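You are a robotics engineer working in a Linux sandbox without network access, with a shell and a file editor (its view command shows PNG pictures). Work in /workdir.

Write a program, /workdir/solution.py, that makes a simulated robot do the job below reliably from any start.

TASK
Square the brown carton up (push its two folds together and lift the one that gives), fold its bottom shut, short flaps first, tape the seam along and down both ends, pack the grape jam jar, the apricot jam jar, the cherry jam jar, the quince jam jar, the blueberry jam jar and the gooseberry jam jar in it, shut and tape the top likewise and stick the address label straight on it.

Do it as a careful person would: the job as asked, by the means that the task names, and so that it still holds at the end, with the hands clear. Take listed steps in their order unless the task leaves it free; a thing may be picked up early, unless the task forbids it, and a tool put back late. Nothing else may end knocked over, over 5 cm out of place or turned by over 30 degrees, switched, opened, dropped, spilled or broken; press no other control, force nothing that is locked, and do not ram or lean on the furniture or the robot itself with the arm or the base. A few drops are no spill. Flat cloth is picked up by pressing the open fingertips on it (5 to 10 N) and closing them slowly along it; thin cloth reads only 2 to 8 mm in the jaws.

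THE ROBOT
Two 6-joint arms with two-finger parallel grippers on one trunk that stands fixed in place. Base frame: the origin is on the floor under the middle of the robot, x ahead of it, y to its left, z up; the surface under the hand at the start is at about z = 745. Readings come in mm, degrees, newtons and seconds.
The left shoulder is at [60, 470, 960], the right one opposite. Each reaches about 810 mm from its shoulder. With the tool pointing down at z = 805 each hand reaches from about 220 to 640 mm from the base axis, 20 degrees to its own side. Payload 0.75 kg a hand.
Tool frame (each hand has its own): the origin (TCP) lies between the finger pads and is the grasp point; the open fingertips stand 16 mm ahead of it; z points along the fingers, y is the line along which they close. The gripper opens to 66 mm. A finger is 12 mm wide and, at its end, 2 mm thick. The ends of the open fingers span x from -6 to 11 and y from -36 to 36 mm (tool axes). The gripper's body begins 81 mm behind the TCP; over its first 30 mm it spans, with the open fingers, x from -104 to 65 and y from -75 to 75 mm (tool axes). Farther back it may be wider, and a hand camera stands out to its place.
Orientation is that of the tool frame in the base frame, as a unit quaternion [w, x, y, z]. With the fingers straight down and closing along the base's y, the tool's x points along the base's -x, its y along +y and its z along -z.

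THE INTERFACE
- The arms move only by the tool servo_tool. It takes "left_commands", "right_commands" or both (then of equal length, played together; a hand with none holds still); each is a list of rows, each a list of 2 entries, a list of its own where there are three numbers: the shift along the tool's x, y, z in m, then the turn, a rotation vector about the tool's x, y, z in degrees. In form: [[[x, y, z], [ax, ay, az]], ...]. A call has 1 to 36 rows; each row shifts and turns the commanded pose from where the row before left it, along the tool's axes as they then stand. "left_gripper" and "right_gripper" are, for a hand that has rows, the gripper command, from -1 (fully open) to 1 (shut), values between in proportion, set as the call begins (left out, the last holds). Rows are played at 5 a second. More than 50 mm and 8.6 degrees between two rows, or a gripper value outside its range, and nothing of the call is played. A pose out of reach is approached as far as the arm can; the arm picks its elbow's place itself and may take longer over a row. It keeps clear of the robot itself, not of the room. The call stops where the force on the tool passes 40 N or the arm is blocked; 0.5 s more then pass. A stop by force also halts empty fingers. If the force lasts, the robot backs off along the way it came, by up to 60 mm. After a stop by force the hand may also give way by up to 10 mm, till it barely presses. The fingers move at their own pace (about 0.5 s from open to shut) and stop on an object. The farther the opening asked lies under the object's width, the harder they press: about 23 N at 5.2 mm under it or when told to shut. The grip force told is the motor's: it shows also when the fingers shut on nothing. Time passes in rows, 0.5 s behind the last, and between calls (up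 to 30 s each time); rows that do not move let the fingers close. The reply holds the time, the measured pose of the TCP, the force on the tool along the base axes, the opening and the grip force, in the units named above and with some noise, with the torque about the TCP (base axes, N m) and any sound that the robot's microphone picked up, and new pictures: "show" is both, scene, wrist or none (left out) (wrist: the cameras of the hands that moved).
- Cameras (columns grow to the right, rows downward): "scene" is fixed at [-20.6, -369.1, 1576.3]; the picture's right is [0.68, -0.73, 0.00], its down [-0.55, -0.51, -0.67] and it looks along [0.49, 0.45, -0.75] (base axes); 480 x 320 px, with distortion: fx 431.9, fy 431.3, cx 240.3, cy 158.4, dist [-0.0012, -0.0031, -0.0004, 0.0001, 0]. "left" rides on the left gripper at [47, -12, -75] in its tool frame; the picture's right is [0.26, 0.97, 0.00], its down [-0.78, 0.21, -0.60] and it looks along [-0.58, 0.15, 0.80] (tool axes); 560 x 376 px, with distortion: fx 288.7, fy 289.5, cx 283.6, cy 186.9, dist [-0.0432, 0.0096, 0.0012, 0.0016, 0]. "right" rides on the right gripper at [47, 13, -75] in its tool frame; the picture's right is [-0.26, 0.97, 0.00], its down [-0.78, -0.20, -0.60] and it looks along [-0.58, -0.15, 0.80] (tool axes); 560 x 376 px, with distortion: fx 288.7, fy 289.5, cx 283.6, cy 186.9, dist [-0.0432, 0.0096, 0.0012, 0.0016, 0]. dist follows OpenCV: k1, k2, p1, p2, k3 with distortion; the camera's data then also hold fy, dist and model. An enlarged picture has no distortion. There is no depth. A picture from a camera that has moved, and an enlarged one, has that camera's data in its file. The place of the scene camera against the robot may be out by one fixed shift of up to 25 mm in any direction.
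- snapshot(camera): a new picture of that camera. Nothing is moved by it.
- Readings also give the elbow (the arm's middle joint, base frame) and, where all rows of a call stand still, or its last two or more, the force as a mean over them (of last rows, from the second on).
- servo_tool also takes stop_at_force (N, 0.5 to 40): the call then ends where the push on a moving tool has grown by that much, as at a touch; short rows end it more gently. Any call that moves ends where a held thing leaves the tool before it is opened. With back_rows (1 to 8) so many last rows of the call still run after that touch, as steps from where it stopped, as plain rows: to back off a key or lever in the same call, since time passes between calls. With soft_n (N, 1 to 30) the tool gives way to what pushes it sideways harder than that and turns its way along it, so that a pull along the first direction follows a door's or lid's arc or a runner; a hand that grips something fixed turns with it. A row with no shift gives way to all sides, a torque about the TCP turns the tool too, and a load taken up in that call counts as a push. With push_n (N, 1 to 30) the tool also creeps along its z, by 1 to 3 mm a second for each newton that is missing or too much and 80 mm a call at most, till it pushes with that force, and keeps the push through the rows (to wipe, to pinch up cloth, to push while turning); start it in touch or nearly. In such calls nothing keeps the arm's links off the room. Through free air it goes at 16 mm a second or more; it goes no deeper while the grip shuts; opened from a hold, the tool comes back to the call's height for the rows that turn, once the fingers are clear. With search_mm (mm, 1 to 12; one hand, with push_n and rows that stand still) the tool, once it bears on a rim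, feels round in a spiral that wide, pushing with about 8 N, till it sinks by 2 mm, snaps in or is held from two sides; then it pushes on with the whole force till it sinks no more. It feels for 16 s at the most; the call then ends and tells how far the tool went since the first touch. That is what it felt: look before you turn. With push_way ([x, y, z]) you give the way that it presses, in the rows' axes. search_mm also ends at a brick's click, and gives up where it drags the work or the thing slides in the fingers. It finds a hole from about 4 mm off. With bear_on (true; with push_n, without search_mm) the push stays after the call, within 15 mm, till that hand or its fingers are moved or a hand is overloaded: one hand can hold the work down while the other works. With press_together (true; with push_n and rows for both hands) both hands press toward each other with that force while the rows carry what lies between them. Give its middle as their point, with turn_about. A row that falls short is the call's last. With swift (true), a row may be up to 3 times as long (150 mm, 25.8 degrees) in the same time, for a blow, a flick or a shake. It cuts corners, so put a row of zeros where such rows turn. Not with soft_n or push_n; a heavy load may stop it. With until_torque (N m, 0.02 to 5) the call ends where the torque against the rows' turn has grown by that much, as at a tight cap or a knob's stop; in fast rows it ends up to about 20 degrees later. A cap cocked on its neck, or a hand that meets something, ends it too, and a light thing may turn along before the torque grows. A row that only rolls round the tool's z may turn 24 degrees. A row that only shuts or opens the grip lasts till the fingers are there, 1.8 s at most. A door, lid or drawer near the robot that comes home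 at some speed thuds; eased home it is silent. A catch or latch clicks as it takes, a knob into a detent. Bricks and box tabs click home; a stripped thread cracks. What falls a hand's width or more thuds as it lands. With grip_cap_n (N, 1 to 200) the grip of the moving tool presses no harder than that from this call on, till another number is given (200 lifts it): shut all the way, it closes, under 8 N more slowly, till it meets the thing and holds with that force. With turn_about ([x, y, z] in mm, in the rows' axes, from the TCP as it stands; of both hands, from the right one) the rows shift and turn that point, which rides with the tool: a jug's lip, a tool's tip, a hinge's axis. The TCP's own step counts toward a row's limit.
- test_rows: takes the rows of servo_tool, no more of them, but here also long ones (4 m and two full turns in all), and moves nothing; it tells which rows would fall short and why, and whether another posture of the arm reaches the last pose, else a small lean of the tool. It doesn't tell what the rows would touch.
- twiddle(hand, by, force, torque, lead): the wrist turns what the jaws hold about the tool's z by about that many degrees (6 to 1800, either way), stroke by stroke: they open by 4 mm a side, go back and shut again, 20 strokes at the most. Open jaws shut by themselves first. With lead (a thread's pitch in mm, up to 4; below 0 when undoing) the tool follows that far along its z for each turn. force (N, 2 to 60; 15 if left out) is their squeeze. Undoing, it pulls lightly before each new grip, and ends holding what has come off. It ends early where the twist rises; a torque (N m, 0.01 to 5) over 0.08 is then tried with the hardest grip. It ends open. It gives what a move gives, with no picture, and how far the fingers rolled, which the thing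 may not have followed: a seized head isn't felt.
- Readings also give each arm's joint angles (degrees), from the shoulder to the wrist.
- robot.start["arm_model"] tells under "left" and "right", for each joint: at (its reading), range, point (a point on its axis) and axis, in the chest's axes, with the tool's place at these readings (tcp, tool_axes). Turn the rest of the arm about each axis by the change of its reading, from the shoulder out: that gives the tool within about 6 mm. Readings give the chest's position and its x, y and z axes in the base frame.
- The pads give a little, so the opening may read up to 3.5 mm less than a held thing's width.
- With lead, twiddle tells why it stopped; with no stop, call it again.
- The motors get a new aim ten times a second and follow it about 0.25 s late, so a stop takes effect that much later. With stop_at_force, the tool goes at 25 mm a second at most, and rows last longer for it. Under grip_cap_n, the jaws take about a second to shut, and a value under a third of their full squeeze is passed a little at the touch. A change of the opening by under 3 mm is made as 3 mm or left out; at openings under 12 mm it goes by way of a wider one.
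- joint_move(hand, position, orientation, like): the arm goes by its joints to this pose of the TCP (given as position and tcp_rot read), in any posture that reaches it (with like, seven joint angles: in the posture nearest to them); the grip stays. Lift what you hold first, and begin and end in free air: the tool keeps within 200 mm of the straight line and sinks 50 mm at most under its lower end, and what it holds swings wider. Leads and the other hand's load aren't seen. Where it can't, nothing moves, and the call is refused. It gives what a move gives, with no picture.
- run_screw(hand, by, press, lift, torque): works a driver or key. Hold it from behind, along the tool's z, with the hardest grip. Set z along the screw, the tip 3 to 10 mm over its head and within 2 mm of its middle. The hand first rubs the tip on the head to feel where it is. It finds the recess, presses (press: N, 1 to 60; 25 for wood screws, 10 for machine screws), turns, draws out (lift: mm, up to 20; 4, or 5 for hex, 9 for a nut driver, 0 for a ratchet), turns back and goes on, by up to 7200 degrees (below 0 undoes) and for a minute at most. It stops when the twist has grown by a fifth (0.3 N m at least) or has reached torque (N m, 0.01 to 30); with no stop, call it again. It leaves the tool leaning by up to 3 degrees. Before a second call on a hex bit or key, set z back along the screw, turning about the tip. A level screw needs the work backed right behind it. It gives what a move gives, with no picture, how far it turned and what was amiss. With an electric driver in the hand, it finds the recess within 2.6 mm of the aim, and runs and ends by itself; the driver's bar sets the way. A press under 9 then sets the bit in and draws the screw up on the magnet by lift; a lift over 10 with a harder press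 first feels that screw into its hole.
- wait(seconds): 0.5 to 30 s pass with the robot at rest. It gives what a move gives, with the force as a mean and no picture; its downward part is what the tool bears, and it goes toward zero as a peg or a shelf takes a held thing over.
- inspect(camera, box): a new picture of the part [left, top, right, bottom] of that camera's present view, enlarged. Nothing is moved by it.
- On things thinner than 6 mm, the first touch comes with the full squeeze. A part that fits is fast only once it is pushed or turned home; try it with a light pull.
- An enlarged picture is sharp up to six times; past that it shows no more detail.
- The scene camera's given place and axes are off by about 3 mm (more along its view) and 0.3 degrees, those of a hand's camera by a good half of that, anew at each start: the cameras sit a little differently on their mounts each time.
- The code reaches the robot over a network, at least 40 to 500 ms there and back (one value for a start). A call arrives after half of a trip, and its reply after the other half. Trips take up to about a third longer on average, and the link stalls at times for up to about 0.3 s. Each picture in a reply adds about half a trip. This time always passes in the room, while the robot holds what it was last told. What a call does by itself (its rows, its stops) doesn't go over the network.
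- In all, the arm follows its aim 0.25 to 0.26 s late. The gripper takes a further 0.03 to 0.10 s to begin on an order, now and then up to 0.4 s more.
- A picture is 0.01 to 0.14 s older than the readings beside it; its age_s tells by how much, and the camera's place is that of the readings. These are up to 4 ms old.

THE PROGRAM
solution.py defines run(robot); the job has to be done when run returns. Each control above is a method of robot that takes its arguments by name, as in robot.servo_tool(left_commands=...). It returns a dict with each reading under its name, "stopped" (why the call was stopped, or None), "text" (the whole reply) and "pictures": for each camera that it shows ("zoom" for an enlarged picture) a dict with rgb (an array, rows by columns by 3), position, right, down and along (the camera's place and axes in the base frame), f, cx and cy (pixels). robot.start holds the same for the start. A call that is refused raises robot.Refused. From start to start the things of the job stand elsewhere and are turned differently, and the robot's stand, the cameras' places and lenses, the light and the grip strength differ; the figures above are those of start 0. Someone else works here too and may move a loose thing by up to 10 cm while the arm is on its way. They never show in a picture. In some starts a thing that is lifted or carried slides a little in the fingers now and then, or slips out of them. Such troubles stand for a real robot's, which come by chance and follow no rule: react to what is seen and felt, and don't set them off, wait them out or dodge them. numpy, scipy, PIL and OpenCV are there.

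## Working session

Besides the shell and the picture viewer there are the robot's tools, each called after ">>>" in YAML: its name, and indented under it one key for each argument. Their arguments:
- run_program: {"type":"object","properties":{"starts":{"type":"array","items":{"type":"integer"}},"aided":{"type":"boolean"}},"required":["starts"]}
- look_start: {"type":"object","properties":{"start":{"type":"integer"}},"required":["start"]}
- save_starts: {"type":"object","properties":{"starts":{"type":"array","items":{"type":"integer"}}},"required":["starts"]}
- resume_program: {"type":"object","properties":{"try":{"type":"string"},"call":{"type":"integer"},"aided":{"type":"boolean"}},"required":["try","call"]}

Start 0 reads:
t: 0.0
left_position: [328.5, 314.2, 1073.2]
left_tcp_rot: [-0.009, 0.001, 1.0, 0.005]
left_ft_force: [1.1, 0.5, 0.3]
left_torque: [0.02, -0.05, -0.02]
left_gripper_width: 66.0
left_grasp_force: 0.1
left_joint angles: [30.1, -8.5, 0.0, 97.1, 0.0, 92.6, 30.0]
left_elbow: [72.0, 463.0, 1266.1]
right_position: [350.1, -10.7, 951.0]
right_tcp_rot: [-0.007, -0.003, 1.0, -0.011]
right_ft_force: [-0.4, 0.7, 0.3]
right_torque: [0.02, -0.02, -0.01]
right_gripper_width: 66.0
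right_grasp_force: 0.0
right_joint angles: [57.7, 43.2, 0.0, 44.4, 0.0, 93.9, 57.2]
right_elbow: [193.0, -260.1, 1137.9]
chest position: [-0.2, -0.1, 960.0]
chest axes: [[1.0, -0.0002, 0.0], [0.0002, 1.0, 0.0], [0.0, 0.0, 1.0]]
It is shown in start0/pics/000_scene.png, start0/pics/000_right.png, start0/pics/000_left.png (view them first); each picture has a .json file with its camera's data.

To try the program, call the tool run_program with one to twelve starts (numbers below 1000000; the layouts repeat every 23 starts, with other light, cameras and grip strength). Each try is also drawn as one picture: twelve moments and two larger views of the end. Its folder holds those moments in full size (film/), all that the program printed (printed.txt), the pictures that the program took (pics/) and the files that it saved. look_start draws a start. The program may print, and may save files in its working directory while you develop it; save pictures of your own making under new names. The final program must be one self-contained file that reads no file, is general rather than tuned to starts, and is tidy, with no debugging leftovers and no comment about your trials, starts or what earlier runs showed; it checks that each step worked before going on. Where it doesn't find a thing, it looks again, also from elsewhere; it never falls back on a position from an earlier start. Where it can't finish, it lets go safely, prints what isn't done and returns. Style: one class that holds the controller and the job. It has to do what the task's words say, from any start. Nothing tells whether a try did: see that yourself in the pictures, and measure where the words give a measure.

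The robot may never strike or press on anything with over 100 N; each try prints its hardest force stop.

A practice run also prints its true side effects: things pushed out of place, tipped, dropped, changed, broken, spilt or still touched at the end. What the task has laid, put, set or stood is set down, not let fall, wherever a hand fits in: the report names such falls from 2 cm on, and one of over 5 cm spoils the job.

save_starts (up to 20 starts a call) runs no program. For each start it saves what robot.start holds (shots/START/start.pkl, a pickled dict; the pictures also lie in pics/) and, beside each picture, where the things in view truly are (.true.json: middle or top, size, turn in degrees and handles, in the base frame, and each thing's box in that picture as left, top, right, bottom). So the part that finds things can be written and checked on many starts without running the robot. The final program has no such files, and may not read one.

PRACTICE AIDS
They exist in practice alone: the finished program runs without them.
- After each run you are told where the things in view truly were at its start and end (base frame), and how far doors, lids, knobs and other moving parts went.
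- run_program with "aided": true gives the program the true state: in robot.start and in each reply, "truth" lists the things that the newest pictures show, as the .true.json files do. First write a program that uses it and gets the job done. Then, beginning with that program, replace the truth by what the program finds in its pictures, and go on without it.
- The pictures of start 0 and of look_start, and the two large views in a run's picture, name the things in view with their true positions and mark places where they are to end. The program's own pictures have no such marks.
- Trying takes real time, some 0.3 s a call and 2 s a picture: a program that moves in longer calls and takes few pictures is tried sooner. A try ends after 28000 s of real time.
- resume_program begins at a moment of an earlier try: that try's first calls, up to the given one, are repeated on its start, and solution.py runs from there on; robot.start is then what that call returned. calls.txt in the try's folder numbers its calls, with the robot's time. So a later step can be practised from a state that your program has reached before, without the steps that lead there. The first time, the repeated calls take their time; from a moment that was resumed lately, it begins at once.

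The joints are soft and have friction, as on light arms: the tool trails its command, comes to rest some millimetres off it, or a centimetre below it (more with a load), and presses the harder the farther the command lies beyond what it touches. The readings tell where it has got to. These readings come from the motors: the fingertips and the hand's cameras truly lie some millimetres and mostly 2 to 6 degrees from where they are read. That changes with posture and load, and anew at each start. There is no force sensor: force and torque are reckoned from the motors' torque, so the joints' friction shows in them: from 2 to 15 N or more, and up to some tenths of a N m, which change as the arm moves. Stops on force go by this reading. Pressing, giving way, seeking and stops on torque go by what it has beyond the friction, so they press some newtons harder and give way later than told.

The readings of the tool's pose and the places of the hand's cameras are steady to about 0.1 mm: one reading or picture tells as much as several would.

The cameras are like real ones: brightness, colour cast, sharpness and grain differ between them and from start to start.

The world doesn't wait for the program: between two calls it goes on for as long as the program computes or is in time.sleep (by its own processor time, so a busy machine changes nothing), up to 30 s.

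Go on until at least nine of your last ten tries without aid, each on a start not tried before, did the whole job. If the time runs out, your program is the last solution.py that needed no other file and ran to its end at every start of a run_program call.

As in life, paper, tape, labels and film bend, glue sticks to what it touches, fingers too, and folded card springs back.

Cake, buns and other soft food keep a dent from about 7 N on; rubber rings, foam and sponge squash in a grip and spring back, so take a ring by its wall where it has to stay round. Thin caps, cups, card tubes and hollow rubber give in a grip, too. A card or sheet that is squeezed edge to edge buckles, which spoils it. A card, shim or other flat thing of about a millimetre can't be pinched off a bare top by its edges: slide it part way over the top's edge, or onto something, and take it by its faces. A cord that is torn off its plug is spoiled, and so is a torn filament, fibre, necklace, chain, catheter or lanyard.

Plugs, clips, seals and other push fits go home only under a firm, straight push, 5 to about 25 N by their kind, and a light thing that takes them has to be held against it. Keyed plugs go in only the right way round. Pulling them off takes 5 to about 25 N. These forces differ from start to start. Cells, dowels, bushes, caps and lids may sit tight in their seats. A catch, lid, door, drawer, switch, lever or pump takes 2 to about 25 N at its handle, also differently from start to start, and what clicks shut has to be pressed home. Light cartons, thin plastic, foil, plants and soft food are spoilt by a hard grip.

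```bash
cd /workdir; ls -laR . | head -50; nproc; free -g; python3 -c "import sys; print(sys.version)"; pip list 2>/dev/null | head -50
```

```text
.:
total 16
drwxr-xr-x  4 agent agent 4096 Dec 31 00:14 .
drwxr-xr-x 22 root  root  4096 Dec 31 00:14 ..
drwxr-xr-x  2 agent agent 4096 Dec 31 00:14 pics
drwxr-xr-x  3 agent agent 4096 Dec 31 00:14 start0

./pics:
total 8
drwxr-xr-x 2 agent agent 4096 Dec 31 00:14 .
drwxr-xr-x 4 agent agent 4096 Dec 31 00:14 ..

./start0:
total 12
drwxr-xr-x 3 agent agent 4096 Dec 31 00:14 .
drwxr-xr-x 4 agent agent 4096 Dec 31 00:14 ..
drwxr-xr-x 2 agent agent 4096 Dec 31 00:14 pics

./start0/pics:
total 960
drwxr-xr-x 2 agent agent   4096 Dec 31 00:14 .
drwxr-xr-x 3 agent agent   4096 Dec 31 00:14 ..
-rw-r--r-- 1 agent agent    273 Jan  1  1970 000_left.json
-rw-r--r-- 1 agent agent 332628 Jan  1  1970 000_left.png
-rw-r--r-- 1 agent agent    273 Jan  1  1970 000_right.json
-rw-r--r-- 1 agent agent 314632 Jan  1  1970 000_right.png
-rw-r--r-- 1 agent agent    276 Jan  1  1970 000_scene.json
-rw-r--r-- 1 agent agent 308699 Jan  1  1970 000_scene.png
2
               total        used        free      shared  buff/cache   available
Mem:               3           0           3           0           0           3
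Swap:              0           0           0
3.13.15 (main, Aug  5 2026, 12:25:43) [GCC 15.3.0]
```

View /workdir/start0/pics/000_scene.png

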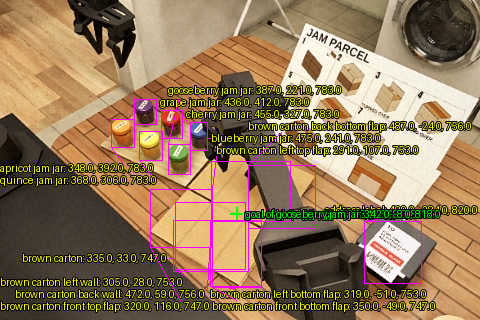

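View /workdir/start0/pics/000_right.png

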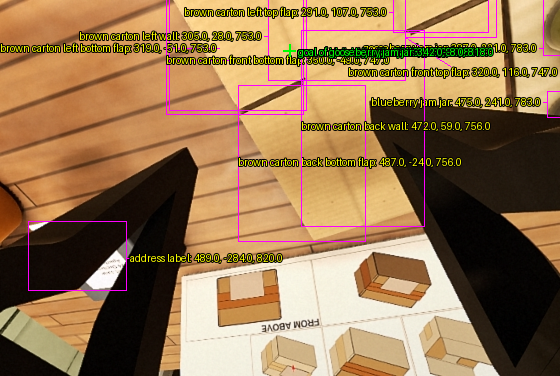

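View /workdir/start0/pics/000_left.png

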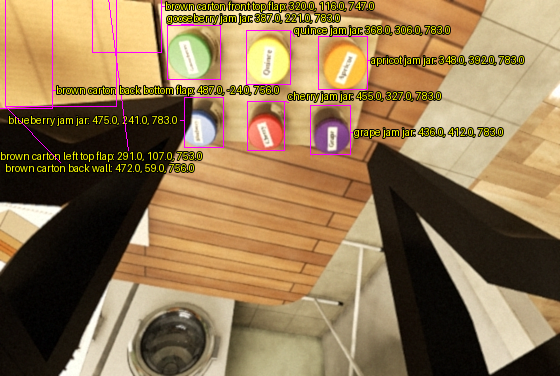

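>>> save_starts:
  starts: [0,1,2,3,4,5,6,7,8,9,10,11]

```text
shots/0: start.pkl, pics/000_scene.true.json, pics/000_right.true.json, pics/000_left.true.json
shots/1: start.pkl, pics/000_scene.true.json, pics/000_right.true.json, pics/000_left.true.json
shots/2: start.pkl, pics/000_scene.true.json, pics/000_right.true.json, pics/000_left.true.json
shots/3: start.pkl, pics/000_scene.true.json, pics/000_right.true.json, pics/000_left.true.json
shots/4: start.pkl, pics/000_scene.true.json, pics/000_right.true.json, pics/000_left.true.json
shots/5: start.pkl, pics/000_scene.true.json, pics/000_right.true.json, pics/000_left.true.json
shots/6: start.pkl, pics/000_scene.true.json, pics/000_right.true.json, pics/000_left.true.json
shots/7: start.pkl, pics/000_scene.true.json, pics/000_right.true.json, pics/000_left.true.json
shots/8: start.pkl, pics/000_scene.true.json, pics/000_right.true.json, pics/000_left.true.json
shots/9: start.pkl, pics/000_scene.true.json, pics/000_right.true.json, pics/000_left.true.json
shots/10: start.pkl, pics/000_scene.true.json, pics/000_right.true.json, pics/000_left.true.json
shots/11: start.pkl, pics/000_scene.true.json, pics/000_right.true.json, pics/000_left.true.json
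```

```bash
cd /workdir; cat start0/pics/*.json; python3 -c "
import numpy, scipy, cv2, PIL; print(numpy.__version__, scipy.__version__, cv2.__version__, PIL.__version__)
import pkgutil; print([m.name for m in pkgutil.iter_modules() if 'site-packages' in str(m.module_finder)])"
```

```text
{"position": [281.8, 300.7, 1150.0], "right": [-0.2546, 0.9669, 0.0137], "down": [0.7863, 0.1987, 0.5851], "along": [0.563, 0.1598, -0.8109], "f": 288.7, "cx": 283.6, "cy": 186.9, "fy": 289.5, "dist": [-0.0432, 0.0096, 0.0012, 0.0016, 0], "model": "radial", "age_s": 0.028}{"position": [302.9, 3.7, 1026.8], "right": [0.2484, 0.9683, -0.0246], "down": [0.7852, -0.1864, 0.5904], "along": [0.5672, -0.166, -0.8067], "f": 288.7, "cx": 283.6, "cy": 186.9, "fy": 289.5, "dist": [-0.0432, 0.0096, 0.0012, 0.0016, 0], "model": "radial", "age_s": 0.051}{"position": [-20.6, -369.1, 1576.3], "right": [0.6823, -0.7311, 0.0], "down": [-0.5459, -0.5094, -0.6652], "along": [0.4863, 0.4539, -0.7467], "f": 431.9, "cx": 240.3, "cy": 158.4, "fy": 431.3, "dist": [-0.0012, -0.0031, -0.0004, 0.0001, 0], "model": "radial", "age_s": 0.09}2.3.5 1.16.1 4.12.0 12.3.0
['OpenGL', 'PIL', 'absl', 'etils', 'fsspec', 'glfw', 'importlib_resources', 'mujoco', 'numpy', 'scipy', 'typing_extensions', 'zipp']
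```

```bash
cd /workdir; ls -la shots/0 shots/0/pics; cat shots/0/pics/000_scene.true.json; python3 -c "
import pickle
s=pickle.load(open('shots/0/start.pkl','rb'))
for k,v in s.items():
    if k=='pictures':
        for c,p in v.items(): print(c,{a:(b.shape if hasattr(b,'shape') else b) for a,b in p.items()})
    else: print(k,v)
"
```

```text
shots/0:
total 1704
drwxr-xr-x  3 agent agent    4096 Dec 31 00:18 .
drwxr-xr-x 14 agent agent    4096 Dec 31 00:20 ..
drwxr-xr-x  2 agent agent    4096 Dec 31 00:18 pics
-rw-r--r--  1 agent agent 1729141 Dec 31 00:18 start.pkl

shots/0/pics:
total 944
drwxr-xr-x 2 agent agent   4096 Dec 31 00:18 .
drwxr-xr-x 3 agent agent   4096 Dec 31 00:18 ..
-rw-r--r-- 1 agent agent    273 Jan  1  1970 000_left.json
-rw-r--r-- 1 agent agent 326588 Jan  1  1970 000_left.png
-rw-r--r-- 1 agent agent   3061 Jan  1  1970 000_left.true.json
-rw-r--r-- 1 agent agent    273 Jan  1  1970 000_right.json
-rw-r--r-- 1 agent agent 304819 Jan  1  1970 000_right.png
-rw-r--r-- 1 agent agent   3070 Jan  1  1970 000_right.true.json
-rw-r--r-- 1 agent agent    276 Jan  1  1970 000_scene.json
-rw-r--r-- 1 agent agent 298736 Jan  1  1970 000_scene.png
-rw-r--r-- 1 agent agent   3223 Jan  1  1970 000_scene.true.json
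{"time_s": 0.0, "things": [{"name": "brown carton", "centre": [335.0, 33.0, 747.0], "size": [200.0, 96.0, 4.0], "yaw": 10.0, "tilt": 0, "foot_top_z": [745.0, 748.0], "box": [173, 220, 248, 271]}, {"name": "grape jam jar", "centre": [436.0, 412.0, 783.0], "size": [50.0, 50.0, 57.0], "yaw": -159.0, "tilt": 0, "foot_top_z": [755.0, 812.0], "box": [134, 99, 156, 124]}, {"name": "brown carton inside", "top": [342.0, -8.0, 818.0], "size": [188.0, 128.0], "yaw": 10.0}, {"name": "apricot jam jar", "centre": [348.0, 392.0, 783.0], "size": [50.0, 50.0, 57.0], "yaw": 179.0, "tilt": 0, "foot_top_z": [755.0, 812.0], "box": [111, 119, 134, 147]}, {"name": "cherry jam jar", "centre": [455.0, 327.0, 783.0], "size": [50.0, 50.0, 57.0], "yaw": -147.0, "tilt": 0, "foot_top_z": [755.0, 812.0], "box": [161, 110, 182, 138]}, {"name": "quince jam jar", "centre": [368.0, 306.0, 783.0], "size": [50.0, 50.0, 57.0], "yaw": -172.0, "tilt": 0, "foot_top_z": [755.0, 812.0], "box": [139, 131, 162, 160]}, {"name": "blueberry jam jar", "centre": [475.0, 241.0, 783.0], "size": [50.0, 50.0, 57.0], "yaw": -167.0, "tilt": 0, "foot_top_z": [755.0, 812.0], "box": [190, 122, 207, 150]}, {"name": "gooseberry jam jar", "centre": [387.0, 221.0, 783.0], "size": [50.0, 50.0, 57.0], "yaw": -155.0, "tilt": 0, "foot_top_z": [755.0, 812.0], "box": [168, 144, 190, 174]}, {"name": "address label", "centre": [489.0, -284.0, 820.0], "size": [76.0, 114.0, 0.0], "yaw": -91.0, "tilt": 0, "foot_top_z": [819.0, 821.0], "box": [364, 221, 421, 283]}, {"name": "brown carton left bottom flap", "centre": [319.0, -51.0, 753.0], "handles": [[346.0, -73.0, 754.0]], "moves": "turns", "axis": [0.98, 0.18, 0.03], "pivot": [313.0, -15.0, 753.0], "now": 0.0, "shut_open": [90.0, 0.0], "box": [210, 220, 261, 286]}, {"name": "brown carton left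 wall", "centre": [305.0, 28.0, 753.0], "moves": "turns", "axis": [0.18, -0.98, 0.0], "pivot": [374.0, 41.0, 754.0], "now": 2.0, "shut_open": [90.0, 0.0], "box": [175, 202, 245, 269]}, {"name": "brown carton front bottom flap", "centre": [350.0, -49.0, 747.0], "handles": [[323.0, -82.0, 747.0]], "moves": "turns", "axis": [-0.98, -0.18, 0.0], "pivot": [343.0, -14.0, 747.0], "now": 0.0, "shut_open": [90.0, 0.0], "box": [212, 220, 261, 287]}, {"name": "brown carton left top flap", "centre": [291.0, 107.0, 753.0], "handles": [[286.0, 133.0, 753.0]], "moves": "turns", "axis": [-0.98, -0.18, -0.03], "pivot": [297.0, 72.0, 753.0], "now": 0.0, "shut_open": [90.0, 0.0], "box": [150, 189, 212, 247]}, {"name": "brown carton back bottom flap", "centre": [487.0, -24.0, 756.0], "handles": [[524.0, -45.0, 756.0]], "moves": "turns", "axis": [0.98, 0.18, 0.0], "pivot": [481.0, 11.0, 756.0], "now": 0.0, "shut_open": [90.0, 0.0], "box": [248, 165, 315, 228]}, {"name": "brown carton back wall", "centre": [472.0, 59.0, 756.0], "moves": "turns", "axis": [0.18, -0.98, 0.0], "pivot": [571.0, 76.0, 754.0], "now": 178.0, "shut_open": [90.0, 0.0], "box": [211, 161, 290, 221]}, {"name": "brown carton front top flap", "centre": [320.0, 116.0, 747.0], "handles": [[315.0, 143.0, 747.0]], "moves": "turns", "axis": [0.98, 0.18, 0.0], "pivot": [326.0, 81.0, 747.0], "now": 0.0, "shut_open": [90.0, 0.0], "box": [150, 189, 211, 247]}]}stopped None
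text t: 0.0
left_position: [328.5, 314.2, 1073.2]
left_tcp_rot: [-0.009, 0.001, 1.0, 0.005]
left_ft_force: [1.1, 0.5, 0.3]
left_torque: [0.02, -0.05, -0.02]
left_gripper_width: 66.0
left_grasp_force: 0.1
left_joint angles: [30.1, -8.5, 0.0, 97.1, 0.0, 92.6, 30.0]
left_elbow: [72.0, 463.0, 1266.1]
right_position: [350.1, -10.7, 951.0]
right_tcp_rot: [-0.007, -0.003, 1.0, -0.011]
right_ft_force: [-0.4, 0.7, 0.3]
right_torque: [0.02, -0.02, -0.01]
right_gripper_width: 66.0
right_grasp_force: 0.0
right_joint angles: [57.7, 43.2, 0.0, 44.4, 0.0, 93.9, 57.2]
right_elbow: [193.0, -260.1, 1137.9]
chest position: [-0.2, -0.1, 960.0]
chest axes: [[1.0, -0.0002, 0.0], [0.0002, 1.0, 0.0], [0.0, 0.0, 1.0]]
t 0.0
left_position [328.5, 314.2, 1073.2]
left_tcp_rot [-0.009, 0.001, 1.0, 0.005]
left_ft_force [1.1, 0.5, 0.3]
left_torque [0.02, -0.05, -0.02]
left_gripper_width 66.0
left_grasp_force 0.1
left_joint angles [30.1, -8.5, 0.0, 97.1, 0.0, 92.6, 30.0]
left_elbow [72.0, 463.0, 1266.1]
right_position [350.1, -10.7, 951.0]
right_tcp_rot [-0.007, -0.003, 1.0, -0.011]
right_ft_force [-0.4, 0.7, 0.3]
right_torque [0.02, -0.02, -0.01]
right_gripper_width 66.0
right_grasp_force 0.0
right_joint angles [57.7, 43.2, 0.0, 44.4, 0.0, 93.9, 57.2]
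right_elbow [193.0, -260.1, 1137.9]
chest position [-0.2, -0.1, 960.0]
chest axes [[1.0, -0.0002, 0.0], [0.0002, 1.0, 0.0], [0.0, 0.0, 1.0]]
scene {'position': (3,), 'right': (3,), 'down': (3,), 'along': (3,), 'f': 431.9, 'cx': 240.3, 'cy': 158.4, 'fy': 431.3, 'dist': (5,), 'model': 'radial', 'age_s': 0.09, 'rgb': (320, 480, 3)}
right {'position': (3,), 'right': (3,), 'down': (3,), 'along': (3,), 'f': 288.7, 'cx': 283.6, 'cy': 186.9, 'fy': 289.5, 'dist': (5,), 'model': 'radial', 'age_s': 0.051, 'rgb': (376, 560, 3)}
left {'position': (3,), 'right': (3,), 'down': (3,), 'along': (3,), 'f': 288.7, 'cx': 283.6, 'cy': 186.9, 'fy': 289.5, 'dist': (5,), 'model': 'radial', 'age_s': 0.028, 'rgb': (376, 560, 3)}
arm_model {'left': {'at': [30.09, -8.54, 0.0, 97.13, 0.01, 92.6, 29.98], 'range': [[-175.0, 175.0], [-104.0, 70.0], [0.0, 0.0], [2.0, 178.0], [-175.0, 175.0], [-105.0, 126.0], [-175.0, 175.0]], 'point': [[60.0, 470.0, -48.0], [60.0, 470.0, 0.0], [60.0, 470.0, 0.0], [72.4, 462.8, 305.5], [245.4, 362.6, 310.5], [331.9, 312.5, 312.9], [330.0, 313.6, 208.2]], 'axis': [[0.0, 0.0, -1.0], [0.5013, 0.8653, 0.0], [0.0, 0.0, 0.0], [0.5013, 0.8653, 0.0], [-0.865, 0.5011, -0.0247], [0.5013, 0.8653, -0.0001], [0.018, -0.0103, 0.9998]], 'slides': [False, False, False, False, False, False, False], 'tcp': [328.4, 314.5, 113.2], 'tool_axes': [[-0.9999, 0.001, 0.0172], [0.0012, 0.9999, 0.0103], [-0.0172, 0.0103, -0.9998]]}, 'right': {'at': [57.72, 43.16, 0.0, 44.44, 0.02, 93.89, 57.23], 'range': [[-175.0, 175.0], [-104.0, 70.0], [0.0, 0.0], [2.0, 178.0], [-175.0, 175.0], [-105.0, 126.0], [-175.0, 175.0]], 'point': [[60.0, -470.0, -48.1], [60.0, -470.0, 0.0], [60.0, -470.0, 0.0], [192.8, -259.8, 178.1], [299.5, -90.8, 186.5], [352.8, -6.4, 190.7], [351.4, -8.6, 86.0]], 'axis': [[0.0, 0.0, 1.0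], [-0.8455, 0.534, 0.0], [0.0, 0.0, 0.0], [-0.8455, 0.534, 0.0], [0.5336, 0.8447, 0.042], [-0.8455, 0.534, 0.0004], [-0.0142, -0.0217, -0.9997]], 'slides': [False, False, False, False, False, False, False], 'tcp': [350.1, -10.7, -9.0], 'tool_axes': [[-0.9999, -0.0076, 0.0136], [-0.0079, 0.9997, -0.0216], [-0.0134, -0.0217, -0.9997]]}}
```

>>> save_starts:
  starts: [12,13,14,15,16,17,18,19,20,21,22]

```text
shots/12: start.pkl, pics/000_scene.true.json, pics/000_right.true.json, pics/000_left.true.json
shots/13: start.pkl, pics/000_scene.true.json, pics/000_right.true.json, pics/000_left.true.json
shots/14: start.pkl, pics/000_scene.true.json, pics/000_right.true.json, pics/000_left.true.json
shots/15: start.pkl, pics/000_scene.true.json, pics/000_right.true.json, pics/000_left.true.json
shots/16: start.pkl, pics/000_scene.true.json, pics/000_right.true.json, pics/000_left.true.json
shots/17: start.pkl, pics/000_scene.true.json, pics/000_right.true.json, pics/000_left.true.json
shots/18: start.pkl, pics/000_scene.true.json, pics/000_right.true.json, pics/000_left.true.json
shots/19: start.pkl, pics/000_scene.true.json, pics/000_right.true.json, pics/000_left.true.json
shots/20: start.pkl, pics/000_scene.true.json, pics/000_right.true.json, pics/000_left.true.json
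shots/21: start.pkl, pics/000_scene.true.json, pics/000_right.true.json, pics/000_left.true.json
shots/22: start.pkl, pics/000_scene.true.json, pics/000_right.true.json, pics/000_left.true.json
```

```bash
cd /workdir; mkdir -p v; python3 -c "
import cv2
im=cv2.imread('shots/0/pics/000_scene.png'); cv2.imwrite('v/a.png',cv2.resize(im,None,fx=3,fy=3,interpolation=cv2.INTER_CUBIC))
import numpy as np
for k in range(2):
    ims=[cv2.imread(f'shots/{min(i,22)}/pics/000_scene.png') for i in range(k*12,k*12+12)]
    for j,im in enumerate(ims): cv2.putText(im,str(k*12+j),(5,20),0,0.7,(0,0,255),2)
    cv2.imwrite(f'v/m{k}.png',np.vstack([np.hstack(ims[r*3:r*3+3]) for r in range(4)]))
"
```

```text
(no output)
```

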